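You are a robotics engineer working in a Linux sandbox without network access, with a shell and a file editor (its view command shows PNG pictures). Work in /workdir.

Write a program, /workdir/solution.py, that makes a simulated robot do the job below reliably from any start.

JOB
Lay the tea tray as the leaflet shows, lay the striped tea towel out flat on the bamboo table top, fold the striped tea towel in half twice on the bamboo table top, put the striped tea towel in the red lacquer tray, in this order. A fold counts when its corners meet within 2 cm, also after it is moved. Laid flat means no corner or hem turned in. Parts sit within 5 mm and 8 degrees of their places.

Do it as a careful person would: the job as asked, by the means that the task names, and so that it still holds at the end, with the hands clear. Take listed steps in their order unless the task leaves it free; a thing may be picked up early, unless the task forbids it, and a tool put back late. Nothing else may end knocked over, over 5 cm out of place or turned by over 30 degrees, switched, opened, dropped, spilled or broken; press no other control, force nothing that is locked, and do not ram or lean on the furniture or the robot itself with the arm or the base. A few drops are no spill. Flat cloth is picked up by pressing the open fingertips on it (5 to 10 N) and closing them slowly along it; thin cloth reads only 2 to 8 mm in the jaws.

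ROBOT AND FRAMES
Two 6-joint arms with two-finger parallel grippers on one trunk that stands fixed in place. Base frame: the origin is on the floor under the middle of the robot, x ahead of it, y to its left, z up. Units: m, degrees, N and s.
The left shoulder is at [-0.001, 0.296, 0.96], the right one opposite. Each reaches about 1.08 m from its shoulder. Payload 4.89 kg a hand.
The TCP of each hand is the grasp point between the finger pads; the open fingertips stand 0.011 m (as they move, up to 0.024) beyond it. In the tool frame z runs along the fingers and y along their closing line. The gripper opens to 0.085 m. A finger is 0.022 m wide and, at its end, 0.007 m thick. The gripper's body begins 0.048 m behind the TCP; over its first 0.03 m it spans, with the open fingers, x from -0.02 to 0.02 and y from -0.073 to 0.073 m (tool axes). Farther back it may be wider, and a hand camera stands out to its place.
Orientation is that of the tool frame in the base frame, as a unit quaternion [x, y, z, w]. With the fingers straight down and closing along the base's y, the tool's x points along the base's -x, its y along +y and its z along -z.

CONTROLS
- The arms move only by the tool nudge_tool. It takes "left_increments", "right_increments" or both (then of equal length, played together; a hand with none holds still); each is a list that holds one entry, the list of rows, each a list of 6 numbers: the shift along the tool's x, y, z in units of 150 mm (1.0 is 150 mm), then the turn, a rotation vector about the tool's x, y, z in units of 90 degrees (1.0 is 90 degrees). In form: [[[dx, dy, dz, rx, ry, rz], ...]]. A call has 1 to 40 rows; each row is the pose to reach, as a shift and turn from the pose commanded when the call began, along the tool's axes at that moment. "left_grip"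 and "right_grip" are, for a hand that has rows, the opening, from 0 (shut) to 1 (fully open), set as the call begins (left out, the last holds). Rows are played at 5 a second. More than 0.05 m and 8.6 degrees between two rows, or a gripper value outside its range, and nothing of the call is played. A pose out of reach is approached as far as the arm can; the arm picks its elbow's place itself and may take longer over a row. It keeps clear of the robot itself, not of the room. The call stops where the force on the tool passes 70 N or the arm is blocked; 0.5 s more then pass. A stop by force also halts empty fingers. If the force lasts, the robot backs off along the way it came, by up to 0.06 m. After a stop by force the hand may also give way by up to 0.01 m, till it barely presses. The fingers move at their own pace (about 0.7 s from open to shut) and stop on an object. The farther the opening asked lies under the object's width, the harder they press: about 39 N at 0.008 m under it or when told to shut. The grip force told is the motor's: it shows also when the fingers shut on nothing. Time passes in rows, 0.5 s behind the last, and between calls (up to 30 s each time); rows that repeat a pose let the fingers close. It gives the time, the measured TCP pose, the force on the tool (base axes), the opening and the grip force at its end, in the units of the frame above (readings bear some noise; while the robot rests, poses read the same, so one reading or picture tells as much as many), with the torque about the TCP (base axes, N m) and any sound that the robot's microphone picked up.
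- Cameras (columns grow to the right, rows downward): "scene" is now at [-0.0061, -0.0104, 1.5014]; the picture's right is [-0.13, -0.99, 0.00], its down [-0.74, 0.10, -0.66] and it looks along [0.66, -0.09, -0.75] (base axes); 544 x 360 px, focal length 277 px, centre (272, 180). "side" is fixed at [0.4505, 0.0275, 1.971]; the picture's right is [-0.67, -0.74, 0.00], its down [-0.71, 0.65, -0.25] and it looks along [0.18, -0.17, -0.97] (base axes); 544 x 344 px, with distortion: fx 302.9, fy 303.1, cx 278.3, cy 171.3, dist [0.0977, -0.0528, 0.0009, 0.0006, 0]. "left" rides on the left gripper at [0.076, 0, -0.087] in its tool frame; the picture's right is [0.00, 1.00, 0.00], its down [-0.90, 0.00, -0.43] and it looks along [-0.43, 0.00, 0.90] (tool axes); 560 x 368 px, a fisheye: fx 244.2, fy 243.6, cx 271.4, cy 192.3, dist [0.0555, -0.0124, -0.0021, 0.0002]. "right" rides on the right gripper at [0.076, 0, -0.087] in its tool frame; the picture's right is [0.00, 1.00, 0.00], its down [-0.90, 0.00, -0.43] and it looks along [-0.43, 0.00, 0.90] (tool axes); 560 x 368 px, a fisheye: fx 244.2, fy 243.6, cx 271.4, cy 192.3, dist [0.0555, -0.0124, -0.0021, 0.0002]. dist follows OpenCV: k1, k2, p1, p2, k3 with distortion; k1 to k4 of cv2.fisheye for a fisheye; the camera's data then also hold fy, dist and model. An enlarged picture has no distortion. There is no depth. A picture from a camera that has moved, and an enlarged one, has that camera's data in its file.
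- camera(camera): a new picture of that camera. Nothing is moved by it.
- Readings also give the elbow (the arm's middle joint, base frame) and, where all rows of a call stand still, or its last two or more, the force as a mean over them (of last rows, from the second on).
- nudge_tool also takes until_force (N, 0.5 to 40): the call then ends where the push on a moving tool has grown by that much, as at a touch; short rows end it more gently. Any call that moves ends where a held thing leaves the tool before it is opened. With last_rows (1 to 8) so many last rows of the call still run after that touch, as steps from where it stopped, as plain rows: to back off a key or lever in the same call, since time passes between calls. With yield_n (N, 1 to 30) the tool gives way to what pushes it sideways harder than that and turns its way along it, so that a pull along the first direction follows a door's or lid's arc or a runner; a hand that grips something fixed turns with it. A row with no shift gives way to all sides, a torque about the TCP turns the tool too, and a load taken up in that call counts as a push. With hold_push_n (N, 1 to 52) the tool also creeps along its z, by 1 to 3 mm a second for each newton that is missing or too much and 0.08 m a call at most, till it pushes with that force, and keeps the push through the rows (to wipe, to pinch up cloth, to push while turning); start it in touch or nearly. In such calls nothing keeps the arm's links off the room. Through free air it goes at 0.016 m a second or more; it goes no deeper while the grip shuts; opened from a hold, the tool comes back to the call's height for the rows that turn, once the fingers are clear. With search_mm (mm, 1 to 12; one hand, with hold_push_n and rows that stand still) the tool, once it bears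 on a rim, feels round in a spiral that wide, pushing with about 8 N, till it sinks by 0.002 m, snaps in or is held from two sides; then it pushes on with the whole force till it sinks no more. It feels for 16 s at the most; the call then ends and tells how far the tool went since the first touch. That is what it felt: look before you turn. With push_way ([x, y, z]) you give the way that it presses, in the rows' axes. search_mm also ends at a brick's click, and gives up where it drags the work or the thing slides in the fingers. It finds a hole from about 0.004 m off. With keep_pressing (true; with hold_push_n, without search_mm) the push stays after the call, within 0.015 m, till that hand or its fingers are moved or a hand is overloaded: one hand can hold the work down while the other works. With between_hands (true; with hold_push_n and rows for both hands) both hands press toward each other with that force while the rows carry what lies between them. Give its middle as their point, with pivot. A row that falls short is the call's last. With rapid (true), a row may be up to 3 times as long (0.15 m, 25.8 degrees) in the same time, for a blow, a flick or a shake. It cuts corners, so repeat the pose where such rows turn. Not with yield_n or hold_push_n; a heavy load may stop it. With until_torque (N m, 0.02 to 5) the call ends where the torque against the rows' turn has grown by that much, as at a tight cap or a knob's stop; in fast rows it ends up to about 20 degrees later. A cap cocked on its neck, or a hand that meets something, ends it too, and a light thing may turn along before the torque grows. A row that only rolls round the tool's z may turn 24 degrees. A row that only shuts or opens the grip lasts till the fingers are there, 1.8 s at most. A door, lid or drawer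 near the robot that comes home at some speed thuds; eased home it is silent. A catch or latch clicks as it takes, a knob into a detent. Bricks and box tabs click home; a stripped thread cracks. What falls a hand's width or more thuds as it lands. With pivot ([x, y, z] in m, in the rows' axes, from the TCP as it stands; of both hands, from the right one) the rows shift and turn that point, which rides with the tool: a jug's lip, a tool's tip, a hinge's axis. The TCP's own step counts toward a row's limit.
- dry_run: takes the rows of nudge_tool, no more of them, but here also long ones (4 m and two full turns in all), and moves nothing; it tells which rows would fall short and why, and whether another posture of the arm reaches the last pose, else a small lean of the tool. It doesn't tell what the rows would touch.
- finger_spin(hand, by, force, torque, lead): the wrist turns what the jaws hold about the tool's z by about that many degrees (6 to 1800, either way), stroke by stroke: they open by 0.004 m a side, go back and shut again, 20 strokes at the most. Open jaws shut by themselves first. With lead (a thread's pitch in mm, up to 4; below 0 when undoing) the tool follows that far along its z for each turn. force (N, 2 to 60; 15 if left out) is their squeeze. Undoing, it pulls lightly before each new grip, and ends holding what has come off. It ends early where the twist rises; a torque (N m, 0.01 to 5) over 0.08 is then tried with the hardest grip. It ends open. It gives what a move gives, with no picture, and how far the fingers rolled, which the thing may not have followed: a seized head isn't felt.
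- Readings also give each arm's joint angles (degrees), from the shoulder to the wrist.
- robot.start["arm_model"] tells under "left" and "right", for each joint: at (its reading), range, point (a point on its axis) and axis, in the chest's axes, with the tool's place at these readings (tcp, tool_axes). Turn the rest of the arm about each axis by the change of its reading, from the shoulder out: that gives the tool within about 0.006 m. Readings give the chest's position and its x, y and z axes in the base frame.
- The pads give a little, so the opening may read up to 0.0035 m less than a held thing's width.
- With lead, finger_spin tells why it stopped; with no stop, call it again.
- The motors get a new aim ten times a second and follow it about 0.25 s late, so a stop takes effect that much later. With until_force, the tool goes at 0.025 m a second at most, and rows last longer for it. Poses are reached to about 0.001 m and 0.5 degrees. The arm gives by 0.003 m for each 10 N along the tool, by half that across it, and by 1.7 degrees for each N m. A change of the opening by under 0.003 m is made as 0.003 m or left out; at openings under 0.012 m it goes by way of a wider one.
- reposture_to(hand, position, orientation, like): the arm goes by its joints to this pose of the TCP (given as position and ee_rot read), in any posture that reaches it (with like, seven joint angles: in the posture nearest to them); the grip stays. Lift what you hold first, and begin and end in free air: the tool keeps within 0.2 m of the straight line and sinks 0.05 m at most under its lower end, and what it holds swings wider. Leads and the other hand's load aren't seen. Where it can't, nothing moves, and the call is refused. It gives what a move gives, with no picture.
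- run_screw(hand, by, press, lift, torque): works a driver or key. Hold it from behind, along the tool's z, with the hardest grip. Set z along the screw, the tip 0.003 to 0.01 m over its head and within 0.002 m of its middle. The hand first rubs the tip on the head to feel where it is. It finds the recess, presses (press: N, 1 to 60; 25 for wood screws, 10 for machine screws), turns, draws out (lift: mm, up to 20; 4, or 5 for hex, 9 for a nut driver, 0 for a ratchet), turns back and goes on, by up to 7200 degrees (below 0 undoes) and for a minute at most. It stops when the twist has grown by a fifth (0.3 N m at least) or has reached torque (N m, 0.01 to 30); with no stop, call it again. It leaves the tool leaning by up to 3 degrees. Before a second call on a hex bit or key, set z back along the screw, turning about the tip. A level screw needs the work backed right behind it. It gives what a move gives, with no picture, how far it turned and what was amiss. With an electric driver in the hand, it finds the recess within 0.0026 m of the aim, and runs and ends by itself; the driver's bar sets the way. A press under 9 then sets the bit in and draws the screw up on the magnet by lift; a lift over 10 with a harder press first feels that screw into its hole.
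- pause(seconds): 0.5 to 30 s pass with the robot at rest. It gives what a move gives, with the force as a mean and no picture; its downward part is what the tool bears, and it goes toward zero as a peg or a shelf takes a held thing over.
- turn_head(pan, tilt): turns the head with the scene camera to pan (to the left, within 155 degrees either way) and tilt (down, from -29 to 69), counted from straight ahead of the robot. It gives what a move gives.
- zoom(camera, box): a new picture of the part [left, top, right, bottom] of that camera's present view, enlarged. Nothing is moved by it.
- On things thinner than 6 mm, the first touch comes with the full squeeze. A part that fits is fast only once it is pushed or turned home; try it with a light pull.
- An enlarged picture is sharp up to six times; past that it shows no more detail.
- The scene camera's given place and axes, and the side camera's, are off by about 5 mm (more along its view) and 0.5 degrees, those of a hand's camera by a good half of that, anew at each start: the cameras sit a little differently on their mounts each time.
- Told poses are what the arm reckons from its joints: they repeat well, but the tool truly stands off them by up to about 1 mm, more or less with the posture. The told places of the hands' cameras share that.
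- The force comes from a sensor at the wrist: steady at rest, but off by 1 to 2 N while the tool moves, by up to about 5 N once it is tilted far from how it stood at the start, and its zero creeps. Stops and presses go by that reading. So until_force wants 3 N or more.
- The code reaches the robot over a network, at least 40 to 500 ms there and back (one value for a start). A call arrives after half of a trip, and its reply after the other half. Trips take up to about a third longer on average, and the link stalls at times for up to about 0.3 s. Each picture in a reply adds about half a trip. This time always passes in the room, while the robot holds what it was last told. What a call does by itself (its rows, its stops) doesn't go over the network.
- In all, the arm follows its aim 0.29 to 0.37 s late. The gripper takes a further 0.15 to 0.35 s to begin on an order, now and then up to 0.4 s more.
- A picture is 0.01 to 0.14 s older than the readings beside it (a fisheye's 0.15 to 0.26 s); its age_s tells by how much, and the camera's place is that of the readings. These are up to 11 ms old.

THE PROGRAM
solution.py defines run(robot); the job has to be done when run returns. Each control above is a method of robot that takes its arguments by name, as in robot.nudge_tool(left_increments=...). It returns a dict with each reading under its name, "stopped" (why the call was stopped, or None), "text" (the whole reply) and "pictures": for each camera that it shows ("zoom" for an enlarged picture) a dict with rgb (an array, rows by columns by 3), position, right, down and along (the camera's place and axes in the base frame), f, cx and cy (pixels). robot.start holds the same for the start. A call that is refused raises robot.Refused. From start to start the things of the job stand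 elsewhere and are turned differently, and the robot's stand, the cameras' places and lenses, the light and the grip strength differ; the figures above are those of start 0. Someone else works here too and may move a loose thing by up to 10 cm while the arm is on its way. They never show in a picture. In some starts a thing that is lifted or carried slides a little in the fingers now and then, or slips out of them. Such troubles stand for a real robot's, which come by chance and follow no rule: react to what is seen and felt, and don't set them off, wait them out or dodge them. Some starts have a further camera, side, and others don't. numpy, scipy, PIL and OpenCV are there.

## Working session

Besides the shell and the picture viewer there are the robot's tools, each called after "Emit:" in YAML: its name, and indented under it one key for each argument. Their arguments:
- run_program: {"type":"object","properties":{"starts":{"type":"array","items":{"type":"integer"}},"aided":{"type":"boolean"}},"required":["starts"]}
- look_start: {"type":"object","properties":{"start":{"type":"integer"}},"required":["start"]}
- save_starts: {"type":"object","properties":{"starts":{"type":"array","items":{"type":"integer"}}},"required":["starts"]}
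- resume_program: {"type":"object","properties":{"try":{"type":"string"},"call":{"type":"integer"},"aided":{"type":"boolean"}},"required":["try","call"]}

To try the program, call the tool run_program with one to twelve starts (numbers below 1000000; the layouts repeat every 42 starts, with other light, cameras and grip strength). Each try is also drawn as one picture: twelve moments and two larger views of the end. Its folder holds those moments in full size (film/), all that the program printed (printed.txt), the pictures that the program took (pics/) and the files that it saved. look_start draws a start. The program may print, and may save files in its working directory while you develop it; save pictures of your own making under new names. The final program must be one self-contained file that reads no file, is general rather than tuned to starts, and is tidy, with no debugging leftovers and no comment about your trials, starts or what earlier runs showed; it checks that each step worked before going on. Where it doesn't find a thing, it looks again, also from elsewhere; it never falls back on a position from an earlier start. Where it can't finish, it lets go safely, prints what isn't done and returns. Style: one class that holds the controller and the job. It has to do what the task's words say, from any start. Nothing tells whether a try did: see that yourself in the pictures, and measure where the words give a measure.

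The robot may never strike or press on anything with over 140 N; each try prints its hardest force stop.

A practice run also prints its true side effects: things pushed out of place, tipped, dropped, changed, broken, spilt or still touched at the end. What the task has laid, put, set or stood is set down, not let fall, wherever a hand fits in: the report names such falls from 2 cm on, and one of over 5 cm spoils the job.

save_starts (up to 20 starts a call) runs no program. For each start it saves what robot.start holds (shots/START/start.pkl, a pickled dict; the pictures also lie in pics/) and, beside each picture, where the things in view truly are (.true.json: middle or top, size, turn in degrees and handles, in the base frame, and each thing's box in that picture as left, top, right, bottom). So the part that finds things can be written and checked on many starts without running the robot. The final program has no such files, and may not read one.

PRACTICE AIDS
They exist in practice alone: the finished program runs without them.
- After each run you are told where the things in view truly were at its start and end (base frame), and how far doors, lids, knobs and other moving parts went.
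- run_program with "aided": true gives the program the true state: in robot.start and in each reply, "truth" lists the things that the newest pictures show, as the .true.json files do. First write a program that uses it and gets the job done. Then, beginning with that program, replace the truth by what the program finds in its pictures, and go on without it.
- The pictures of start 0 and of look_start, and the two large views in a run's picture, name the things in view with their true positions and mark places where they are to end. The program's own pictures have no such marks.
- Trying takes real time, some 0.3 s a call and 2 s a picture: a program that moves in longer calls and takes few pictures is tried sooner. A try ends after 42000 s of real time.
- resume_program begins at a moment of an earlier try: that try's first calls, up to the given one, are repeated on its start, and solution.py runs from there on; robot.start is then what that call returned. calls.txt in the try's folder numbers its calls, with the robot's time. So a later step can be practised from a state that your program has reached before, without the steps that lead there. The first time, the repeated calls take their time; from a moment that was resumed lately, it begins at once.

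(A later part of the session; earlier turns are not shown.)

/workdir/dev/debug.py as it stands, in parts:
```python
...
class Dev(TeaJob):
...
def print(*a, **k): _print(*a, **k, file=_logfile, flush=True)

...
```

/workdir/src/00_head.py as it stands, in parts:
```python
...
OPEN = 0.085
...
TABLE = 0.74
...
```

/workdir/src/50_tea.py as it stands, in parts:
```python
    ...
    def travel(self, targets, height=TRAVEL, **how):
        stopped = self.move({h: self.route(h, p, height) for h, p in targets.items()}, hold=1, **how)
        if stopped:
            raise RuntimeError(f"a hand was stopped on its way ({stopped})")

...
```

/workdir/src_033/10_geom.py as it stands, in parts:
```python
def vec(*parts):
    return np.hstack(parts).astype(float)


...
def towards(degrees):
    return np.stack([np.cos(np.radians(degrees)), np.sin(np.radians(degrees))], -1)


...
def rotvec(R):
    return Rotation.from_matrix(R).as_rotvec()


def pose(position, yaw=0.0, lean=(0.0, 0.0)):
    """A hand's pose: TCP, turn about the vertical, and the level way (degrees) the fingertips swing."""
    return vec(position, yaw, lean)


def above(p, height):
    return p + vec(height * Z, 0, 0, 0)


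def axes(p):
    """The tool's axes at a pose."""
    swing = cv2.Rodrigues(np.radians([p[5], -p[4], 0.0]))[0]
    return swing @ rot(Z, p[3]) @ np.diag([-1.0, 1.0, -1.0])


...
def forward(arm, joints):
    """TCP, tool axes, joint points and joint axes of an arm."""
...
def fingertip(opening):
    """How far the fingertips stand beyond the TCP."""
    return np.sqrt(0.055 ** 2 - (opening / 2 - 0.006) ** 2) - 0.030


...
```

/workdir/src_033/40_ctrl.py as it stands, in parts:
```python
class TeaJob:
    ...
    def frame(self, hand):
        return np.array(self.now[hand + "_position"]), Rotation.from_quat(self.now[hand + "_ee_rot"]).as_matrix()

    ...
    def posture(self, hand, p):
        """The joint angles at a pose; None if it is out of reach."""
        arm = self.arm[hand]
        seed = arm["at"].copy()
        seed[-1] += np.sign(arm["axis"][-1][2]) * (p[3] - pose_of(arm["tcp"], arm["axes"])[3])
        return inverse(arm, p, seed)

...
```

```bash
cd /workdir; for s in 035_start0 035_start3 035_start5 035_start8 035_start10 035_start13 035_start19 035_start26 ; do echo "== $s"; grep -B9 -A2 "NIP left" runs/$s/log.txt | grep -E "TOWEL|SHEET|NIP|tips" | cut -c1-200 ; done; ls runs/035_start3 | head -20
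```

```text
== 035_start0
[247|676s|2333]    tips [[-12.0, 568.0, 7.0], [-13.0, 433.0, 6.0]] [[1.1, -12.5, 2.2], [-1.2, 13.5, -1.6]]
[249|684s|2410] TOWEL carry [[283, 575, 1], [273, 573, 8], [270, 571, 29], [267, 569, 27]] 0.23 0.769 [0.0025, 0.0029]
[254|702s|2482] TOWEL check2 [[283, 590, 1], [275, 588, 8], [275, 597, 14], [284, 593, 7]] 0.25 0.767 [0.0205, 0.0853]
[254|702s|2482] SHEET True ([138.0, 186.0, 143.0, 177.0], 0.0022, [2.0, 11.0, 6.0, 1.0]) area 0.977
[265|732s|2587] TOWEL check2 [[244, 471, 1], [242, 479, 8], [251, 478, 13], [246, 469, 6]] 0.25 0.767 [0.085, 0.0853]
[265|732s|2587] SHEET True ([187.0, 145.0, 176.0, 138.0], 0.0025, [10.0, 7.0, 1.0, 1.0]) area 0.989
[273|755s|2720] NIP left 0.0047
[274|755s|2728] TOWEL pinched [[244, 471, 1], [243, 479, 7], [252, 478, 12], [246, 469, 5]] 0.24 0.762 [0.0047, 0.0853]
[274|755s|2728]    tips [[159.0, 588.0, 2.0], [49.0, 191.0, 260.0]] [[0.4, 0.6, 4.9], [-0.8, 0.6, -0.2]]
== 035_start3
[200|492s|1435]    tips [[-12.0, 573.0, 5.0], [-13.0, 435.0, 5.0]] [[-1.2, -8.7, 0.2], [0.6, 9.1, -1.4]]
[202|499s|1503] TOWEL carry [[285, 578, 1], [275, 577, 11], [271, 569, 24], [269, 565, 20]] 0.26 0.772 [0.0024, 0.0024]
[207|515s|1564] TOWEL check2 [[286, 592, 1], [276, 590, 12], [285, 586, 8], [275, 584, 12]] 0.26 0.761 [0.02, 0.0853]
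[207|515s|1564] SHEET True ([149.0, 180.0, 148.0, 180.0], 0.0014, [4.0, 3.0, 3.0, 1.0]) area 1.027
[218|543s|1660] TOWEL check2 [[262, 462, 1], [259, 473, 13], [256, 462, 8], [253, 473, 12]] 0.26 0.761 [0.0853, 0.0853]
[218|543s|1660] SHEET True ([181.0, 150.0, 179.0, 149.0], 0.0013, [2.0, 3.0, 1.0, 3.0]) area 1.036
[226|567s|1822] NIP left 0.0024
[227|567s|1826] TOWEL pinched [[261, 459, 1], [259, 469, 12], [255, 458, 7], [256, 478, 12]] 0.25 0.764 [0.0024, 0.0853]
[227|567s|1826]    tips [[160.0, 589.0, 2.0], [49.0, 191.0, 260.0]] [[-0.2, 0.2, 4.2], [0.2, -0.1, 0.1]]
[444|1148s|4750] TOWEL carry [[276, 589, 1], [273, 584, 11], [264, 578, 27], [265, 575, 23]] 0.25 0.775 [0.0024, 0.0024]
[449|1164s|4813] TOWEL check2 [[276, 604, 1], [272, 598, 12], [277, 596, 12], [274, 596, 13]] 0.26 0.761 [0.02, 0.0853]
[449|1164s|4813] SHEET True ([148.0, 179.0, 151.0, 181.0], 0.0016, [4.0, 1.0, 3.0, 3.0]) area 1.033
[460|1192s|4923] TOWEL check2 [[262, 465, 1], [256, 469, 12], [254, 464, 11], [254, 468, 13]] 0.26 0.759 [0.0853, 0.0853]
[460|1192s|4923] SHEET True ([179.0, 152.0, 181.0, 148.0], 0.0013, [2.0, 3.0, 1.0, 3.0]) area 1.035
[468|1217s|5102] NIP left 0.0012
[469|1217s|5105] TOWEL pinched [[262, 465, 1], [257, 468, 11], [254, 463, 11], [256, 470, 11]] 0.26 0.762 [0.0012, 0.0853]
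[469|1217s|5105]    tips [[163.0, 591.0, 4.0], [51.0, 190.0, 260.0]] [[-0.1, 0.5, 4.5], [1.4, -0.9, -0.4]]
== 035_start5
[237|550s|1881]    tips [[-11.0, 555.0, 6.0], [-13.0, 418.0, 4.0]] [[-0.9, -6.3, 1.6], [1.6, 4.4, 1.9]]
[239|556s|1946] TOWEL carry [[282, 572, 1], [278, 571, 11], [263, 567, 31], [262, 563, 27]] 0.26 0.771 [0.0028, 0.0024]
[244|571s|2011] TOWEL check2 [[282, 599, 1], [278, 598, 6], [279, 599, 8], [271, 596, 12]] 0.26 0.761 [0.0196, 0.0852]
[244|571s|2011] SHEET True ([149.0, 177.0, 148.0, 180.0], 0.0015, [3.0, 3.0, 3.0, 2.0]) area 1.023
[255|598s|2137] TOWEL check2 [[233, 447, 1], [234, 450, 6], [234, 450, 7], [234, 457, 12]] 0.26 0.756 [0.0852, 0.0852]
[255|598s|2137] SHEET True ([179.0, 150.0, 180.0, 148.0], 0.0009, [2.0, 2.0, 2.0, 2.0]) area 1.028
[263|622s|2308] NIP left 0.0024
[264|622s|2310] TOWEL pinched [[230, 440, 1], [231, 443, 6], [230, 441, 7], [238, 460, 11]] 0.26 0.765 [0.0024, 0.0852]
[264|622s|2310]    tips [[188.0, 597.0, 2.0], [52.0, 189.0, 259.0]] [[0.8, 2.3, 3.9], [-1.0, -0.2, 0.1]]
== 035_start8
[200|468s|1439] TOWEL carry [[279, 593, 5], [272, 593, 1], [274, 582, 25], [265, 586, 27]] 0.25 0.772 [0.0027, 0.0024]
[205|483s|1504] TOWEL check2 [[280, 614, 1], [273, 614, 1], [281, 607, 13], [278, 613, 7]] 0.26 0.761 [0.0196, 0.0853]
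[205|483s|1504] SHEET True ([148.0, 176.0, 147.0, 181.0], 0.0019, [2.0, 3.0, 4.0, 2.0]) area 1.018
[216|510s|1605] TOWEL check2 [[214, 486, 1], [215, 492, 1], [207, 486, 13], [213, 488, 6]] 0.26 0.761 [0.0853, 0.0853]
[216|510s|1605] SHEET True ([177.0, 149.0, 182.0, 150.0], 0.0021, [2.0, 4.0, 2.0, 2.0]) area 1.031
[224|529s|1712] NIP left 0.0016
[225|529s|1714] TOWEL pinched [[217, 483, 2], [218, 490, 1], [235, 518, 7], [215, 482, 5]] 0.26 0.766 [0.0016, 0.0853]
[225|529s|1714]    tips [[134.0, 624.0, 3.0], [49.0, 190.0, 261.0]] [[1.3, 1.3, 3.6], [0.1, -0.7, -1.1]]
== 035_start10
[204|551s|1755]    tips [[-12.0, 576.0, 6.0], [-13.0, 437.0, 5.0]] [[-0.2, -8.3, 1.0], [-0.6, 7.6, 0.7]]
[206|559s|1826] TOWEL carry [[280, 588, 1], [274, 588, 11], [260, 578, 27], [263, 574, 23]] 0.25 0.767 [0.0024, 0.0024]
[211|576s|1911] TOWEL check2 [[281, 598, 1], [275, 597, 12], [275, 595, 13], [268, 590, 16]] 0.26 0.761 [0.0205, 0.0851]
[211|576s|1911] SHEET True ([148.0, 178.0, 147.0, 179.0], 0.0011, [3.0, 2.0, 1.0, 2.0]) area 1.016
[222|606s|2046] TOWEL check2 [[312, 468, 1], [311, 474, 13], [309, 473, 14], [306, 480, 14]] 0.26 0.756 [0.0851, 0.0851]
[222|606s|2046] SHEET True ([178.0, 149.0, 180.0, 148.0], 0.0014, [2.0, 1.0, 2.0, 3.0]) area 1.024
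[230|629s|2171] NIP left 0.002
[231|629s|2176] TOWEL pinched [[311, 463, 1], [311, 468, 13], [308, 467, 13], [310, 486, 13]] 0.25 0.765 [0.002, 0.0851]
[231|629s|2176]    tips [[232.0, 607.0, 2.0], [49.0, 191.0, 261.0]] [[-0.1, 1.4, 5.0], [0.5, -0.3, -0.1]]
== 035_start13
[219|498s|1619]    tips [[-8.0, 553.0, 9.0], [-12.0, 414.0, 5.0]] [[-0.8, -7.9, 0.1], [0.4, 8.1, 0.6]]
[221|505s|1688] TOWEL carry [[279, 566, 1], [272, 565, 10], [264, 561, 32], [263, 558, 29]] 0.26 0.772 [0.0033, 0.0024]
[226|519s|1736] TOWEL check2 [[278, 579, 1], [272, 579, 5], [277, 583, 7], [273, 580, 14]] 0.26 0.76 [0.02, 0.0851]
[226|519s|1736] SHEET True ([149.0, 183.0, 147.0, 180.0], 0.0013, [1.0, 8.0, 1.0, 2.0]) area 1.029
[237|546s|1847] TOWEL check2 [[188, 451, 1], [191, 456, 5], [192, 449, 7], [191, 455, 13]] 0.26 0.76 [0.0851, 0.0851]
[237|546s|1847] SHEET True ([183.0, 151.0, 180.0, 151.0], 0.0015, [8.0, 1.0, 3.0, 1.0]) area 1.050
[245|566s|1959] NIP left 0.0035
[246|566s|1961] TOWEL pinched [[189, 454, 1], [192, 459, 4], [191, 450, 5], [197, 465, 11]] 0.25 0.769 [0.0035, 0.0851]
[246|566s|1961]    tips [[167.0, 604.0, 2.0], [50.0, 190.0, 259.0]] [[-0.2, 0.6, 3.4], [-0.2, 0.0, 0.7]]
[459|1082s|4553] TOWEL carry [[274, 569, 1], [273, 570, 6], [267, 558, 26], [267, 556, 25]] 0.25 0.772 [0.0033, 0.0029]
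[464|1096s|4607] TOWEL check2 [[275, 584, 1], [273, 585, 5], [280, 577, 10], [274, 573, 21]] 0.26 0.766 [0.0196, 0.0851]
[464|1096s|4607] SHEET True ([146.0, 182.0, 145.0, 182.0], 0.0024, [4.0, 2.0, 5.0, 1.0]) area 1.026
[475|1123s|4710] TOWEL check2 [[199, 456, 1], [200, 457, 5], [189, 453, 9], [189, 461, 20]] 0.26 0.764 [0.0851, 0.0851]
[475|1123s|4710] SHEET True ([185.0, 152.0, 181.0, 149.0], 0.0021, [5.0, 8.0, 1.0, 4.0]) area 1.055
[483|1141s|4831] NIP left 0.0053
[484|1141s|4833] TOWEL pinched [[198, 455, 1], [199, 456, 5], [187, 451, 7], [196, 466, 13]] 0.26 0.766 [0.0053, 0.0851]
[484|1141s|4833]    tips [[162.0, 607.0, 7.0], [49.0, 190.0, 260.0]] [[-0.1, 0.6, 4.9], [-0.4, 0.6, 0.3]]
== 035_start19
[240|565s|1941]    tips [[-11.0, 571.0, 5.0], [-13.0, 434.0, 5.0]] [[0.6, -7.6, -1.6], [0.1, 8.8, 0.6]]
[242|572s|2010] TOWEL carry [[270, 584, 1], [265, 580, 12], [260, 573, 27], [263, 571, 27]] 0.25 0.769 [0.0029, 0.0031]
[247|587s|2071] TOWEL check2 [[270, 585, 1], [266, 582, 11], [279, 579, 3], [277, 578, 8]] 0.26 0.761 [0.0204, 0.0852]
[247|587s|2071] SHEET True ([149.0, 178.0, 150.0, 183.0], 0.0015, [4.0, 3.0, 7.0, 2.0]) area 1.034
[258|613s|2171] TOWEL check2 [[255, 468, 1], [252, 473, 11], [248, 459, 2], [248, 461, 8]] 0.26 0.761 [0.0852, 0.0852]
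[258|613s|2171] SHEET True ([180.0, 152.0, 183.0, 149.0], 0.0019, [3.0, 8.0, 1.0, 4.0]) area 1.049
[266|632s|2305] NIP left 0.0043
[267|632s|2307] TOWEL pinched [[255, 470, 1], [252, 474, 11], [248, 460, 2], [247, 463, 7]] 0.25 0.769 [0.0043, 0.0852]
[267|632s|2307]    tips [[153.0, 589.0, 2.0], [51.0, 190.0, 260.0]] [[0.0, 1.6, 4.3], [0.2, 0.4, 0.7]]
[441|1069s|4618]    tips [[-12.0, 568.0, 6.0], [-13.0, 435.0, 4.0]] [[0.3, -12.5, -1.2], [0.6, 12.7, -0.3]]
[443|1075s|4683] TOWEL carry [[258, 576, 30], [264, 572, 27], [279, 581, 1], [275, 580, 3]] 0.25 0.77 [0.0024, 0.0031]
[448|1091s|4742] TOWEL check2 [[279, 586, 4], [274, 580, 15], [279, 584, 1], [276, 583, 3]] 0.25 0.766 [0.0204, 0.0852]
[448|1091s|4742] SHEET True ([147.0, 177.0, 148.0, 181.0], 0.0018, [2.0, 3.0, 3.0, 2.0]) area 1.018
[459|1116s|4839] TOWEL check2 [[255, 465, 3], [249, 471, 15], [254, 466, 1], [252, 469, 3]] 0.26 0.766 [0.0852, 0.0852]
[459|1116s|4839] SHEET True ([178.0, 149.0, 183.0, 149.0], 0.0019, [3.0, 4.0, 3.0, 2.0]) area 1.036
[467|1136s|4987] NIP left 0.0043
[468|1136s|4989] TOWEL pinched [[256, 465, 3], [249, 471, 14], [254, 467, 1], [253, 469, 3]] 0.24 0.78 [0.0043, 0.0852]
[468|1136s|4989]    tips [[156.0, 588.0, 2.0], [50.0, 191.0, 260.0]] [[-0.4, 1.4, 3.7], [0.2, 0.3, 0.4]]
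== 035_start26
[330|803s|3216]    tips [[-11.0, 571.0, 7.0], [-13.0, 434.0, 4.0]] [[0.4, -9.5, 1.7], [1.1, 6.4, -0.6]]
[332|810s|3271] TOWEL carry [[262, 577, 26], [262, 575, 25], [283, 584, 1], [281, 584, 3]] 0.26 0.768 [0.0025, 0.0029]
[337|825s|3324] TOWEL check2 [[275, 604, 9], [274, 600, 11], [284, 604, 2], [282, 605, 4]] 0.26 0.763 [0.0205, 0.0853]
[337|825s|3324] SHEET True ([148.0, 175.0, 146.0, 181.0], 0.0012, [3.0, 2.0, 3.0, 2.0]) area 1.007
[348|852s|3427] TOWEL check2 [[227, 475, 8], [224, 476, 11], [226, 467, 3], [227, 468, 5]] 0.26 0.763 [0.0853, 0.0853]
[348|852s|3427] SHEET True ([176.0, 150.0, 180.0, 148.0], 0.0011, [2.0, 3.0, 2.0, 2.0]) area 1.019
[356|875s|3565] NIP left 0.0025
[357|875s|3567] TOWEL pinched [[225, 469, 8], [224, 481, 14], [225, 462, 2], [226, 463, 4]] 0.26 0.765 [0.0025, 0.0853]
[357|875s|3567]    tips [[156.0, 606.0, 3.0], [51.0, 189.0, 261.0]] [[0.5, 0.4, 3.3], [-0.4, -0.3, -0.6]]
calls.txt
film
film.png
log.txt
look003.pkl
look005.pkl
look007.pkl
look009.pkl
look011.pkl
look013.pkl
look015.pkl
look017.pkl
look026.pkl
look028.pkl
look030.pkl
look032.pkl
look041.pkl
look043.pkl
look045.pkl
look047.pkl
```

```bash
cd /workdir; python3 dev/lk2.py 4 380 035_3:227 035_5:264 035_8:225 035_10:231 035_0:274 035_19:267 035_13:246 035_26:357; cat dev/lk2.py; cat dev/debug.py
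```

```text
# usage: lk2.py cols width run:lo-hi ...
exec(open('/workdir/dev/util.py').read())
a=sys.argv; w=int(a[2]); L=[]
for spec in a[3:]:
    r,g=spec.split(':'); lo,hi=map(int,(g.split('-')*2)[:2])
    L+=[lookpic(f) for f in sorted(glob.glob(f'/workdir/runs/{r.replace("_","_start")}/look*.pkl')) if lo<=int(f.split('look')[-1][:-4])<=hi]
im=lambda p:cv2.resize(p['rgb'],(w,w*p['rgb'].shape[0]//p['rgb'].shape[1]),interpolation=cv2.INTER_AREA)
montage([im(p) for p in L],'view/m.jpg',int(a[1]),1,[p['file'].split('start')[-1][:-4].replace('look','')+' '+p['tag'] for p in L])


import time, pickle, traceback
np.set_printoptions(precision=4, suppress=True, linewidth=200)
class Dev(TeaJob):
    def __init__(s, robot):
        s.t0 = time.time(); s.n = 0; s.truth = {}; s.tag = ''
        s.note(robot.start)
        super().__init__(robot)
    def note(s, r):
        names = {t['name'] for t in r.get('truth', [])}
        for n in names: s.truth[n] = [t for t in r['truth'] if t['name'] == n]
    def call(s, name, **kw):
        r = super().call(name, **kw); s.n += 1; s.note(r)
        if r.get('stopped') and 'as much as was asked' not in r['stopped']: s.log('STOP', r['stopped'])
        for k in r:
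            if 'sound' in k or 'heard' in k or 'short' in k: s.log(k, r[k])
        return r
    def log(s, *a): print(f"[{s.n}|{s.now['time_s']:.0f}s|{time.time()-s.t0:.0f}]", *a)
    def look(s, hand, *a, **k): return s.keep(super().look(hand, *a, **k), hand)
    def look_ahead(self, at, radius):
        """An enlarged picture of a spot from the head's camera."""
        wide = self.first["pictures"]["scene"]
        size = np.array(wide["rgb"].shape[1::-1])
        half = wide["f"] * radius / norm(at - wide["position"])
        middle = np.clip(project(wide, at), half, size - half)
        pic = self.call("zoom", camera="scene", box=[int(v) for v in vec(middle - half, middle + half)])["pictures"]["zoom"]
        ahead = [b for h in HANDS for b in self.arm_blocks(h) if ((b - pic["position"]) @ pic["along"]).min() > 0.02]
        pic["mask"] = unhidden(pic, ahead)
        pic["tone"] = (pic["rgb"].astype(np.float32) + 1) / wood_colour(pic["rgb"], pic["mask"])
        return self.keep(pic,'scene')

    def gap(s):
        B=[np.vstack([arm_balls(s.arm[h],s.joints(h)),np.c_[s.frame(h)[0]+hand_hull(s.opening(h))@s.frame(h)[1].T,np.zeros(len(hand_hull(0)))]]) for h in HANDS]
        return (norm(B[0][:,None,:3]-B[1][None,:,:3])-B[0][:,3:]-B[1][:,3]).min()
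    def play(s, rows, grip=None, **o):
        r=super().play(rows,grip,**o)
        for h,p in rows.items():
            e=norm(s.at(h)[:3]-p[-1][:3])
            if e>.008 and not o: s.log('SHORT',h,brief(p[-1]),brief(s.at(h)),[k for k in s.now if 'reach' in k])
        if s.gap()<.015: s.log('GAP',s.gap())
        return r
    def cloth(s,tag):
        t=s.truth.get('striped tea towel')
        if t: s.log('TOWEL',tag,np.round((np.array(t[0]['own_corners'])-(s.front,s.wall,TABLE))*1000).astype(int).tolist(),t[0]['lies_open'],t[0]['top_z'],[s.opening(h) for h in HANDS])
    def snap(s,tag,z=.82):
        old,s.tag=s.tag,'snap'; s.look_ahead(vec(s.front+.17,s.wall+.5,z),.36); s.tag=old; s.cloth(tag)
    def keep(s, pic, hand):
        d = {k: v for k, v in pic.items() if k not in ('tone','rgb','mask')}
        d.update(png=cv2.imencode('.png',np.dstack([pic['rgb'],pic['mask']]))[1], truth=dict(s.truth), hand=hand, tag=s.tag, now={k:v for k,v in s.now.items() if k not in('pictures','truth')})
        pickle.dump(d, open(f'look{s.n:03d}.pkl', 'wb'))
        return pic

def brief(v):
    if isinstance(v, dict): return 'pic' if 'rgb' in v else {k: brief(x) for k, x in v.items()}
    if isinstance(v, np.ndarray): return v.round(4).tolist() if v.size <= 12 else f'arr{v.shape}'
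    if isinstance(v, (list, tuple)): return [brief(x) for x in v[:8]]
    if isinstance(v, (float, np.floating)): return round(float(v), 4)
    if isinstance(v, np.bool_): return bool(v)
    return v
def trace(*names):
    for name in names:
        def wrapit(name=name):
            f = getattr(TeaJob, name)
            def g(s, *a, **k):
                old, s.tag = s.tag, name
                r = f(s, *a, **k); s.tag = old
                s.log(name, brief(a), '->', brief(r)); return r
            setattr(Dev, name, g)
        wrapit()
def tracef(*names):
    for name in names:
        def wrapit(name=name):
            f = globals()[name]
            def g(*a, **k):
                r = f(*a, **k); print('   ', name, brief(a), '->', brief(r)); return r
            globals()[name] = g
        wrapit()
_logfile = open('log.txt', 'w')
_print = print
def print(*a, **k): _print(*a, **k, file=_logfile, flush=True)

import base64, zlib, types
def checkpoint(s, name=''):
    d = {k: v for k, v in s.__dict__.items() if k not in ('robot', 'first', 'now', 't0')}
    pickle.dump(d, open(f'state{s.n:03d}.pkl', 'wb')); s.log('CHECKPOINT', s.n, name)
def resumed(robot):
    first, state = pickle.loads(zlib.decompress(base64.b64decode(BLOB)))
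    s = Dev(types.SimpleNamespace(start=first)); s.robot = robot; s.__dict__.update(state)
    s.call('pause', seconds=0.5)
    return s
```

View /workdir/view/m.jpg

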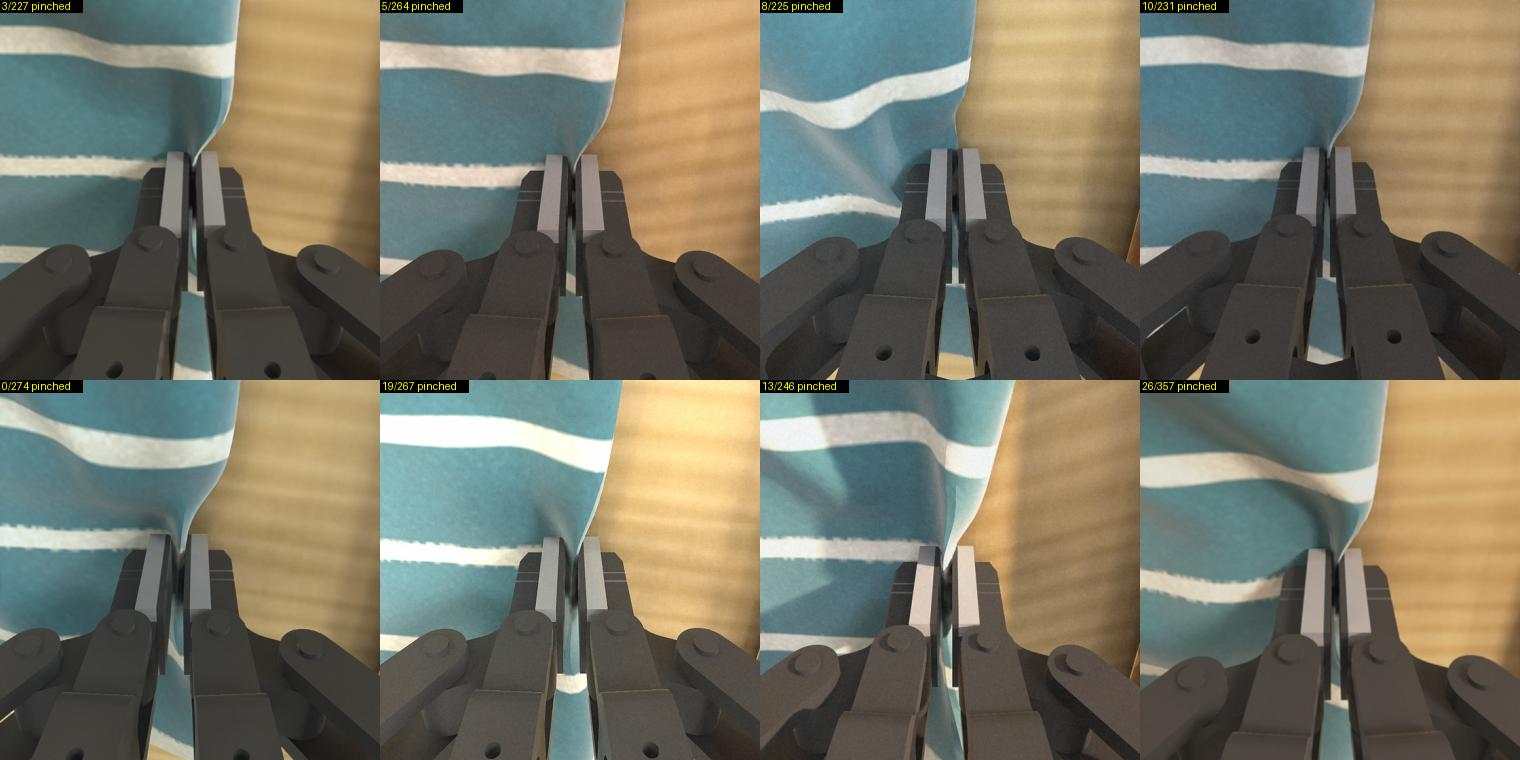

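```bash
cd /workdir; cat src/10_geom.py; sed -n 1,110p src/50_tea.py; cat dev/fake.py; cat dev/t32.py
```

```text
def vec(*parts):
    return np.hstack(parts).astype(float)


def norm(v):
    return np.linalg.norm(v, axis=-1)


def unit(v):
    return np.asarray(v, float) / max(norm(v), 1e-9)


def heading(v):
    return np.degrees(np.arctan2(v[1], v[0]))


def towards(degrees):
    return np.stack([np.cos(np.radians(degrees)), np.sin(np.radians(degrees))], -1)


def wrap(degrees, period=360.0):
    return (degrees + period / 2) % period - period / 2


def rot(axis, degrees):
    return cv2.Rodrigues(unit(axis) * np.radians(degrees))[0]


def rotvec(R):
    return Rotation.from_matrix(R).as_rotvec()


def pose(position, yaw=0.0, lean=(0.0, 0.0)):
    """A hand's pose: TCP, turn about the vertical, and the level way (degrees) the fingertips swing."""
    return vec(position, yaw, lean)


def above(p, height):
    return p + vec(height * Z, 0, 0, 0)


def axes(p):
    """The tool's axes at a pose."""
    swing = cv2.Rodrigues(np.radians([p[5], -p[4], 0.0]))[0]
    return swing @ rot(Z, p[3]) @ np.diag([-1.0, 1.0, -1.0])


def pose_of(position, R):
    lean = unit(R[:2, 2]) * np.degrees(np.arccos(np.clip(-R[2, 2], -1, 1)))
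    turn = axes(pose(position, 0.0, lean)).T @ R
    return pose(position, -heading(turn[:2, 0]), lean)


def arm_chain(model, chest):
    """The moving joints of an arm, in the base frame."""
    keep = [i for i, a in enumerate(model["axis"]) if norm(a) > 0.5]
    return {"keep": keep, "at": np.array(model["at"])[keep], "range": np.array(model["range"])[keep],
            "point": np.array(model["point"])[keep] + chest, "axis": [unit(model["axis"][i]) for i in keep],
            "tcp": np.array(model["tcp"]) + chest, "axes": np.array(model["tool_axes"]).T}


def forward(arm, joints):
    """TCP, tool axes, joint points and joint axes of an arm."""
    R, t, points, ways = np.eye(3), np.zeros(3), [], []
    for p, a, angle in zip(arm["point"], arm["axis"], np.radians(joints - arm["at"])):
        points.append(R @ p + t)
        ways.append(R @ a)
        turn = cv2.Rodrigues(a * angle)[0]
        t, R = t + R @ (p - turn @ p), R @ turn
    return R @ arm["tcp"] + t, R @ arm["axes"], np.array(points), np.array(ways)


def inverse(arm, p, joints):
    """Joint angles for a pose, well inside their ranges and near the given ones, or None."""
    R, (low, high) = axes(p), (arm["range"] + JOINT_MARGINS).T
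    for _ in range(30):
        tcp, now, points, ways = forward(arm, joints)
        error = vec(p[:3] - tcp, 0.3 * cv2.Rodrigues(R @ now.T)[0].ravel())
        if norm(error) < 5e-4:
            return joints
        J = np.vstack([np.cross(ways, tcp - points).T, 0.3 * ways.T])
        step = np.degrees(np.linalg.solve(J.T @ J + 1e-4 * np.eye(6), J.T @ error))
        joints = np.clip(joints + step * min(1, 30 / np.abs(step).max()), low, high)
    return None


def fingertip(opening):
    """How far the fingertips stand beyond the TCP."""
    return np.sqrt(0.055 ** 2 - (opening / 2 - 0.006) ** 2) - 0.030


def tip_pose(spot, yaw, lean, opening):
    """The pose at which the fingertips have their lowest edge at a spot."""
    p = pose(spot, yaw, lean)
    R = axes(p)
    p[:3] += np.abs(R[2, :2]) @ (0.011, opening / 2 + 0.007) * Z - fingertip(opening) * R[:, 2]
    return p


def laying_track(end, way, length, drag):
    """Fingertip places that lay hanging cloth out behind them, so that its hem trails from the first touch."""
    height = np.array([1.02, 0.95, 0.83, 0.62, 0.36, 0.1, 0]) * length
    return end + np.outer((LAYING - 1) * (length + drag), way) + np.outer(height, Z)


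def finger_sections(opening):
    """Cross-sections (z, half width, inner y, outer y) of a finger, from its tip back."""
    tip, y = fingertip(opening), opening / 2
    return [(tip, 0.011, y, y + 0.007), (tip - 0.037, 0.0135, y, y + 0.017),
            (tip - 0.05, 0.018, y, y + 0.03), (-0.078, 0.02, 0.035, 0.073)]


def hand_hull(opening):
    """Points on the outside of the gripper and its camera, in the tool's axes."""
    sections = np.array(finger_sections(opening))
    sections = np.vstack([np.linspace(a, b, 4) for a, b in zip(sections, sections[1:])])
    fingers = [(a * x, side * y, z) for z, x, *ys in sections for y in ys for a in (-1, 0, 1) for side in (-1, 1)]
    body = [(*0.04 * towards(a), z) for a in range(0, 360, 45) for z in (-0.08, -0.12)]
    camera = [(0.076 + x, y, -0.095 + z) for x in (-0.02, 0.03) for y in (-0.025, 0, 0.025) for z in (-0.025, 0.02)]
    return np.array(fingers + body + camera)


def arm_balls(arm, joints):
    """The forearm and the wrist as balls: rows of x, y, z and radius."""
    tcp, R, points, _ = forward(arm, joints)
    chain = [*points[2:5], tcp - 0.242 * R[:, 2], tcp - 0.12 * R[:, 2]]
    balls = np.vstack([np.linspace(a + 0.02 * unit(a - b), b, 10) for a, b in zip(chain, chain[1:])])
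    return np.c_[balls, np.full(len(balls), 0.05)]

    # ---------------------------------------------------------------- the workplace

    def off_wall(self, hand, p, opening=OPEN):
        """The pose, moved away from the wall if it lies too near it."""
        for _ in range(3):
            room = self.wall_room(hand, p, opening)
            if room is None or room > WALL_MARGIN / 2:
                break
            p = p + vec(0, WALL_MARGIN - room, 0, 0, 0, 0)
        return p

    def in_reach(self, hand, p):
        """The pose, leaning as little more as the arm's reach requires."""
        outward = unit(p[:2] - self.arm[hand]["point"][0][:2])
        leaning = (p + vec(0, 0, 0, 0, more * outward) for more in sorted(range(-40, 41, 5), key=abs))
        return next((q for q in leaning if self.wall_room(hand, q) is not None), p)

    def route(self, hand, target, height=TRAVEL):
        """A way for an empty hand: up to a safe height, across, and down."""
        ends = [self.in_reach(hand, vec(p[:2], max(p[2], height), p[3:])) for p in (self.at(hand), target)]
        across = [self.off_wall(hand, self.in_reach(hand, p), self.opening(hand)) for p in np.linspace(*ends, 7)[1:-1]]
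        return [ends[0], *across, ends[1], target]

    def travel(self, targets, height=TRAVEL, **how):
        stopped = self.move({h: self.route(h, p, height) for h, p in targets.items()}, hold=1, **how)
        if stopped:
            raise RuntimeError(f"a hand was stopped on its way ({stopped})")

    def find_workplace(self):
        """Finds the table's edges, the leaflet and the tea tray, and how the right camera sits."""
        self.travel({"left": LEFT_REST, "right": pose((0.6, -0.3, 1.1))})
        for x, y in ((0.6, -0.3), (0.5, -0.3), (0.7, -0.3), (0.55, -0.2)):
            self.travel({"right": self.leaned("right", vec(x, y, 1.1))})
            self.front, self.wall = find_table(self.look("right"))
            if self.front is not None and self.wall is not None:
                break
        else:
            raise RuntimeError("the table's edges were not found")
        for attempt in range(4):
            pic = self.overview(attempt)
            tray = find_tea_tray(pic)
            views = [] if tray is None else [self.view_tray(tray, yaw) for yaw in (-75, 0, 75)]
            fitted = views and fit_mount(views, tray)
            if fitted:
                self.mount["right"], self.tray = fitted
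                pic = remounted(pic, self.mount["right"])
                self.front, self.wall = (old if new is None else new
                                         for old, new in zip((self.front, self.wall), find_table(pic)))
                self.back = find_leaflet(pic, self.tray[0] + TRAY_HALF[1])
                return
        raise RuntimeError("the tea tray was not found")

    def view_tray(self, tray, yaw):
        spot = on_tray(tray, (0.015, 0), TRAY_TOP)[0]
        self.travel({"right": self.leaned("right", spot + vec(0.03 * towards(yaw), 0.15), yaw)}, grip=OPEN)
        return self.look("right", spot, 0.12)

    def overview(self, attempt=0):
        """A picture of the table's right half, each further attempt from another place."""
        offset = ((0, 0), (-0.04, 0.12), (0.04, -0.05), (0, 0.25))[attempt % 4]
        self.travel({"right": self.leaned("right", vec(vec(self.front + 0.2, self.wall + 0.26) + offset, 1.07))},
                    grip=OPEN)
        return self.look("right")

    def sightings(self, pic):
        return find_parts(pic, vec(self.front, self.back - 0.02, self.wall, self.wall + 0.9))

    def loose_parts(self, pic):
        """The parts that aren't seated, each with its foot on the table, on the tray or in a recess."""
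        parts = []
        for kind, foot in self.sightings(pic):
            sunk = raised(pic, foot, RECESS_FLOOR)
            if norm(on_tray(self.tray, RECESSES, RECESS_FLOOR) - sunk).min() < 0.006:
                foot = sunk
            elif self.over_tea_tray(sunk):
                foot = raised(pic, foot, TRAY_TOP)
            if all(norm((foot - seat)[:2]) > 0.02 for seat in self.seated.values()):
                parts.append((kind, foot))
        return parts

    def over_tea_tray(self, points):
        return (np.abs((points[..., :2] - self.tray[:2]) @ rot(Z, self.tray[2])[:2, :2]) < TRAY_HALF).all(-1)

    def fixtures(self, loose=()):
        """How high the tea tray, the leaflet, the seated parts and some loose ones stand."""
        points = map_points()
        layers = [TRAY_TOP * self.over_tea_tray(points), np.clip(2 * (points[..., 0] - self.back), 0, 0.3)]
        for kind, foot in [*loose, *((PLACES[slot][0], foot) for slot, foot in self.seated.items())]:
            top = foot[2] - TABLE + PARTS[kind]["height"]
            layers.append(top * (norm(points[..., :2] - foot[:2]) < PARTS[kind]["radius"]))
        for middle, radius in teapot_limbs(self.seated[0], self.tray[2]) if 0 in self.seated else []:
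            layers.append((middle[2] + radius - TABLE) * (norm(points[..., :2] - middle[:2]) < radius))
        return TABLE + np.max(layers, axis=0)

    def height_map(self, pic, without):
        """How high things stand on the table, leaving out the part whose foot is given."""
        points = map_points()
        tone, seen = sample(pic, points)
        made = materials(tone)
        teal = grown(made["teal"] & seen & (points[..., 0] > self.front), -1)
        cloth = grown(teal, 6) & ~made["wood"]
        heap = cloth * np.minimum(0.015 + MAP_STEP * ndimage.distance_transform_edt(cloth), 0.08)
        lacquer = 0.02 * grown(grown(made["red"] & seen, -16), 18)
        loose = [part for part in self.loose_parts(pic) if norm(part[1][:2] - without[:2]) > 0.02]
        return np.maximum(self.fixtures(loose), TABLE + np.maximum(heap, lacquer))

    # ---------------------------------------------------------------- the tea tray

    def lay_tea_tray(self):
exec(open('/workdir/dev/util.py').read())
exec(compile(''.join(open(f).read() for f in sorted(glob.glob('/workdir/src/[4-8]*.py'))),'job','exec'))
import types,traceback
class Fake(TeaJob):
    def play(s,rows,grip=None,**o):
        s.now=dict(s.now); who=[f.name for f in traceback.extract_stack() if f.filename=='job'][:2]
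        for k in list(range(0,len(next(iter(rows.values()))),3))+[-1]:
            for h,P in rows.items():
                j=s.posture(h,P[k])
                if j is None:
                    j=s.joints(h)
                    s.notes.add((h,*who,str((P[k]-vec(s.front,s.lane,TABLE,0,0,0)).round(2).tolist())))
                J=np.array(s.now[h+'_joint angles']); J[s.arm[h]['keep']]=j
                s.now.update({h+'_position':P[k][:3],h+'_ee_rot':Rotation.from_matrix(axes(P[k])).as_quat(),h+'_joint angles':J})
                if grip is not None: s.now[h+'_gripper_width']=max(grip,.003)
            B=[np.vstack([arm_balls(s.arm[h],s.joints(h)),np.c_[s.frame(h)[0]+hand_hull(s.opening(h))@s.frame(h)[1].T,np.zeros(len(hand_hull(0)))]]) for h in HANDS]
            for h,b in zip(HANDS,B):
                m,t=s.red_tray; over=(np.abs((b[:,:2]-m)@rot(Z,t)[:2,:2])<RED_TRAY/2+.003).all(1); b=b[norm(b[:,:3]-s.tip(h))>.0]
                far=norm(b[:,:3]-s.tip(h))>.06; top=np.maximum(TABLE+.018*over,map_height(s.fix,b[:,:3]))
                c=(np.hypot(np.maximum(s.front-b[:,0],0),np.maximum(b[:,2]-top,0))-b[:,3])[far].min()
                w=forward(s.arm[h],s.joints(h))[2][4]
                if w[0]<.25 and w[2]<.865: s.gaps[('body',h,*who)]=min(round(w[2],3),s.gaps.get(('body',h,*who),1))
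                w=s.wall_room(h,s.at(h),s.opening(h))
                if w is not None and w<.012: s.gaps[('wall',h,*who)]=min(round(w,3),s.gaps.get(('wall',h,*who),1))
                if c<.015: s.gaps[('room',h,*who)]=min(round(c,3),s.gaps.get(('room',h,*who),1))
            g=(norm(B[0][:,None,:3]-B[1][None,:,:3])-B[0][:,3:]-B[1][:,3]).min()
            if g<.012: s.gaps[tuple(who)]=min(round(g,3),s.gaps.get(tuple(who),1))
    def look(s,*a): return None
def fake(F,W,M,turn,back=.393):
    s=Fake(types.SimpleNamespace(start=pickle.load(open('/workdir/shots/0/start.pkl','rb')))); s.notes=set(); s.gaps={}
    s.front,s.wall,s.back,s.tray,s.red_tray=F,W,F+back,vec(F+.297,W+.15,90),(vec(F,W)+M,turn)
    s.seated={k:place_of(s.tray,k) for k in range(5)}
    globals()['find_red_tray']=lambda *a:s.red_tray
    s.fix=s.fixtures(); s.find_red_tray(); return s
def rect(c,size,a=0): return c+np.array([(-1,-1),(1,-1),(1,1),(-1,1)])*size/2@rot(Z,a)[:2,:2].T
def one(a):
    s=fake(*a); F=s.front; c=rect(vec(F+.198,s.lane),TOWEL); out=[]
    def t(name,f):
        try: r=f(); return r
        except RuntimeError as e: out.append((name,str(e)))
    for w,idx in ((-X,(3,0)),(X,(2,1))):
        ends={h:(c[i],-SIDE[h]*Y[:2],-w[:2]) for h,i in zip(HANDS,idx)}
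        y=t('edge',lambda:s.take_edge(ends)); out.append([s.at(h)[3:].round().tolist() for h in HANDS])
        if y: t('lay',lambda:(s.lay_flat if w[0]<0 else s.draw_over_edge)(y))
        t('look',lambda:s.look_down(vec(F+.2,s.lane+.03),.47,.31))
    s.take_edge({h:(c[i],-SIDE[h]*Y[:2],X[:2]) for h,i in zip(HANDS,(3,0))}); t('doubled',s.lay_doubled)
    for k in range(4): t('stroke',lambda:s.stroke_out(c,k)); out.append(s.at('left' if k>1 else 'right')[3:].round().tolist())
    nxt=iter([rect(vec(F+.195,s.lane+.045),TOWEL/(1,2)),rect(vec(F+.18,s.lane+.02),TOWEL/2),rect(s.red_tray[0]-.235*towards(a[3]+90),TOWEL[::-1]/2,a[3])])
    s.folded=lambda size:(s.look_down(vec(F+.2,s.lane+.03),.47,.31),next(nxt))[1]
    s.look_down(vec(F+.2,s.lane+.03),.47,.31)
    globals()['towel_view']=globals()['lies_as']=lambda *a:1
    t('fold',lambda:s.put_in_tray(s.fold_across(s.fold_lengthwise(c))))
    for h in HANDS: s.rest(h)
    return a,out,s.notes,s.gaps
if __name__=='__main__':
    import multiprocessing as mp
    A=[(F,W,M,t) for F,W in ((.335,-.585),(.535,-.69)) for M,t in (((.31,.8),-5),((.23,.76),-24))]
    for r in mp.Pool(2).imap(one,A): print(str(r).replace('np.float64','').replace('.0,',',').replace('.0]',']'))
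from fake import *
import fake as K
def two(a):
    s=fake(*a); F=s.front; s.trail=[]; c=rect(vec(F+.198,s.lane),TOWEL); out=None
    look=lambda:s.look_down(vec(F+.2,s.lane+.03),.47,.31); s.survey=look
    nxt=iter([rect(vec(F+.16,s.lane),HALVED),rect(vec(F+.17,s.lane+.04),HALVED[::-1]),rect(vec(F+.126,s.lane+.04),HALVED[::-1]),rect(vec(F+.2,s.lane+.04),TOWEL[::-1]/2),rect(s.red_tray[0]-.235*towards(a[3]+90),TOWEL/2,a[3])])
    s.folded=lambda *a,**k:(look(),next(nxt))[1]; look()
    K.towel_view=K.lies_as=lambda *a:s.red_tray[0][None]
    if F<.35:
        s.holding=lambda:["left"] if s.at("right")[5]>40 and s.tip("right")[2]<.75 else TeaJob.holding(s)
    try: s.put_in_tray(s.second_fold(s.first_fold(c)))
    except RuntimeError as e: out=traceback.format_exc()[-400:]
    return a,out,s.notes,s.gaps,[s.scoop_poses(h,s.lane+.04+.089*SIDE[h])[0][3]+90 for h in HANDS]
if __name__=='__main__':
    import multiprocessing as mp
    for r in mp.Pool(2).imap(two,[(.335,-.585,(.15,.765),0),(.535,-.69,(.25,.77),-19),(.335,-.69,(.23,.76),-24),(.535,-.585,(.15,.79),-5),(.38,-.585,(.31,.77),18),(.38,-.64,(.17,.76),2),(.485,-.64,(.3,.76),-3)]): print(str(r).replace('np.float64','').replace('.0,',',').replace('.0]',']'))
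```

```bash
cd /workdir; ls runs/035_start21/film | head -20; grep -l dry_run dev/*.py; cat dev/mk.sh; cat dev/e17.py; cat dev/ed.py
```

```text
00_0s.png
01_45s.png
02_88s.png
03_130s.png
04_194s.png
05_281s.png
06_350s.png
07_500s.png
08_697s.png
09_864s.png
10_1016s.png
11_1166s.png
cd /workdir; cat src/[0-8]*.py dev/debug.py dev/hooks.py $1 > solution.py; python3 -c "import ast;ast.parse(open('solution.py').read())"
def folded(s,size,t=0):
    v=s.survey(); r=lies_as(v,size,.012)
    return fit_sheet(v)[0]
Dev.folded=folded
def run(robot):
    global S
    s=S=resumed(robot)
    try:
        sheet=lies_as(s.survey(),TOWEL,.012)
        s.second_fold(s.first_fold(sheet)); s.log('END')
    except Exception: print(traceback.format_exc())
def sub(f,a,b,new):
    f='/workdir/src/'+f; s=open(f).read(); i=s.index(a); j=s.index(b,i) if b else len(s); open(f,'w').write(s[:i]+new+s[j:])
def rep(f,a,b):
    f='/workdir/src/'+f; s=open(f).read(); assert s.count(a)==1,(a,s.count(a)); open(f,'w').write(s.replace(a,b))
```

```bash
cd /workdir; cat > dev/t41.py <<'E'
import json,glob
for n in range(32):
    T={}
    for f in glob.glob(f'/workdir/shots/{n}/pics/*.true.json')+glob.glob(f'/workdir/shots/{n}/*.true.json'):
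        d=json.load(open(f)); d=d if isinstance(d,list) else d.get('things',d)
        for t in d: T[t['name']]=t
    if n==0: print({k:v for k,v in T.items() if 'tray' in k or 'table' in k or 'leaf' in k})
    g=lambda k:[v for a,v in T.items() if k in a][0]
    p=lambda t:t.get('middle') or t.get('top')
    tb=p(g('table')); F,W=tb[0]-.345,tb[1]-.465; r=g('red'); l=g('leaf')
    print(n,'F %.3f W %.3f tray %.3f %.3f %s abs %.3f %.3f leaf %.2f %.2f'%(F,W,p(r)[0]-F,p(r)[1]-W,[v for k,v in r.items() if 'turn' in k],p(r)[0],p(r)[1],p(l)[0]-F,p(l)[1]-W))
E
python3 dev/t41.py
cat > dev/e18.py <<'E'
def run(robot):
    global S
    s=S=Dev(robot)
    s.travel({'right':pose((.45,-.5,1.0)),'left':pose((.5,-.0,.95),0,(10,0))})
    first=True
    for F in (.335,.385,.435,.535):
      for y in (-.25,-.13):
        for roll in (-90,90):
          line=[]
          for way in (0,-25):
            for lean in (35,45,55):
                p=pose((F-.03,y,TABLE-.035),way+roll,lean*towards(way)); p=p-pose(axes(p)@(0,np.sign(roll)*OPEN/2,fingertip(OPEN)))
                tcp,R=s.frame('left')
                rows=[vec((q[:3]-tcp)@R/.15,rotvec(R.T@axes(q))/(np.pi/2)).tolist() for q in (above(p,.08)+pose(.08*X),p)]
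                try: r=robot.dry_run(left_increments=[rows])['text']
                except Exception as e: r='REF '+str(e)
                j=s.posture('left',p)
                print(F,y,roll,way,lean,None if j is None else forward(s.arm['left'],j)[2][3:].round(2).tolist(),'|',r[:330].replace('\n',' '))
E
sh dev/mk.sh dev/e18.py
```

```text
{'bamboo table top': {'name': 'bamboo table top', 'top': [0.834, -0.12, 0.74], 'size': [0.93, 0.69], 'yaw': -90.0}, 'towel tray': {'name': 'towel tray', 'top': [0.635, 0.181, 0.744], 'size': [0.207, 0.237], 'yaw': -89.0}, 'red lacquer tray': {'name': 'red lacquer tray', 'centre': [0.635, 0.181, 0.749], 'size': [0.215, 0.245, 0.018], 'yaw': -89.0, 'tilt': 0, 'foot_top_z': [0.74, 0.758], 'box': [298, 101, 436, 248]}}Traceback (most recent call last):
  File "/workdir/dev/t41.py", line 10, in <module>
    tb=p(g('table')); F,W=tb[0]-.345,tb[1]-.465; r=g('red'); l=g('leaf')
                                                               ~^^^^^^^^
  File "/workdir/dev/t41.py", line 8, in <lambda>
    g=lambda k:[v for a,v in T.items() if k in a][0]
               ~~~~~~~~~~~~~~~~~~~~~~~~~~~~~~~~~~^^^
IndexError: list index out of range
```

Emit:
run_program:
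  starts: [21]
  aided: true

```text
start 21: the program ran to its end; ended at 14 s after 97 calls; force stops 0; side effects: none; picture: runs/036_start21/film.png
truly, at the start (base frame, m): clay teapot middle [0.506, -0.584, 0.767], turned -85.0 degrees; teapot lid middle [0.388, -0.628, 0.754], turned -165.0 degrees; small tea cup middle [0.395, -0.541, 0.756], turned -163.0 degrees; small tea cup middle [0.419, -0.425, 0.756], turned 107.0 degrees; small tea cup middle [0.521, -0.302, 0.756], turned -112.0 degrees; striped tea towel middle [0.554, -0.164, 0.76], its own corners [[0.585, -0.063, 0.741], [0.518, -0.161, 0.741], [0.548, -0.278, 0.741], [0.66, -0.086, 0.741]], 23% lying open; bamboo table top top [0.684, -0.22, 0.74], turned -90.0 degrees; towel tray top [0.555, 0.069, 0.744], turned -98.0 degrees; red lacquer tray middle [0.555, 0.069, 0.749], turned -98.0 degrees; tea tray middle [0.634, -0.535, 0.751], turned -90.0 degrees; leaflet middle [0.843, -0.333, 0.873], turned -84.0 degrees
truly, at the end (base frame, m): clay teapot middle [0.506, -0.584, 0.767], turned -85.0 degrees; teapot lid middle [0.388, -0.628, 0.754], turned -165.0 degrees; small tea cup middle [0.395, -0.541, 0.756], turned -163.0 degrees; small tea cup middle [0.419, -0.425, 0.756], turned 107.0 degrees; small tea cup middle [0.521, -0.302, 0.756], turned -112.0 degrees; striped tea towel middle [0.554, -0.164, 0.76], its own corners [[0.585, -0.063, 0.741], [0.518, -0.161, 0.741], [0.548, -0.278, 0.741], [0.66, -0.086, 0.741]], 23% lying open; bamboo table top top [0.684, -0.22, 0.74], turned -90.0 degrees; towel tray top [0.555, 0.069, 0.744], turned -98.0 degrees; red lacquer tray middle [0.555, 0.069, 0.749], turned -98.0 degrees; tea tray middle [0.634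, -0.535, 0.751], turned -90.0 degrees
```

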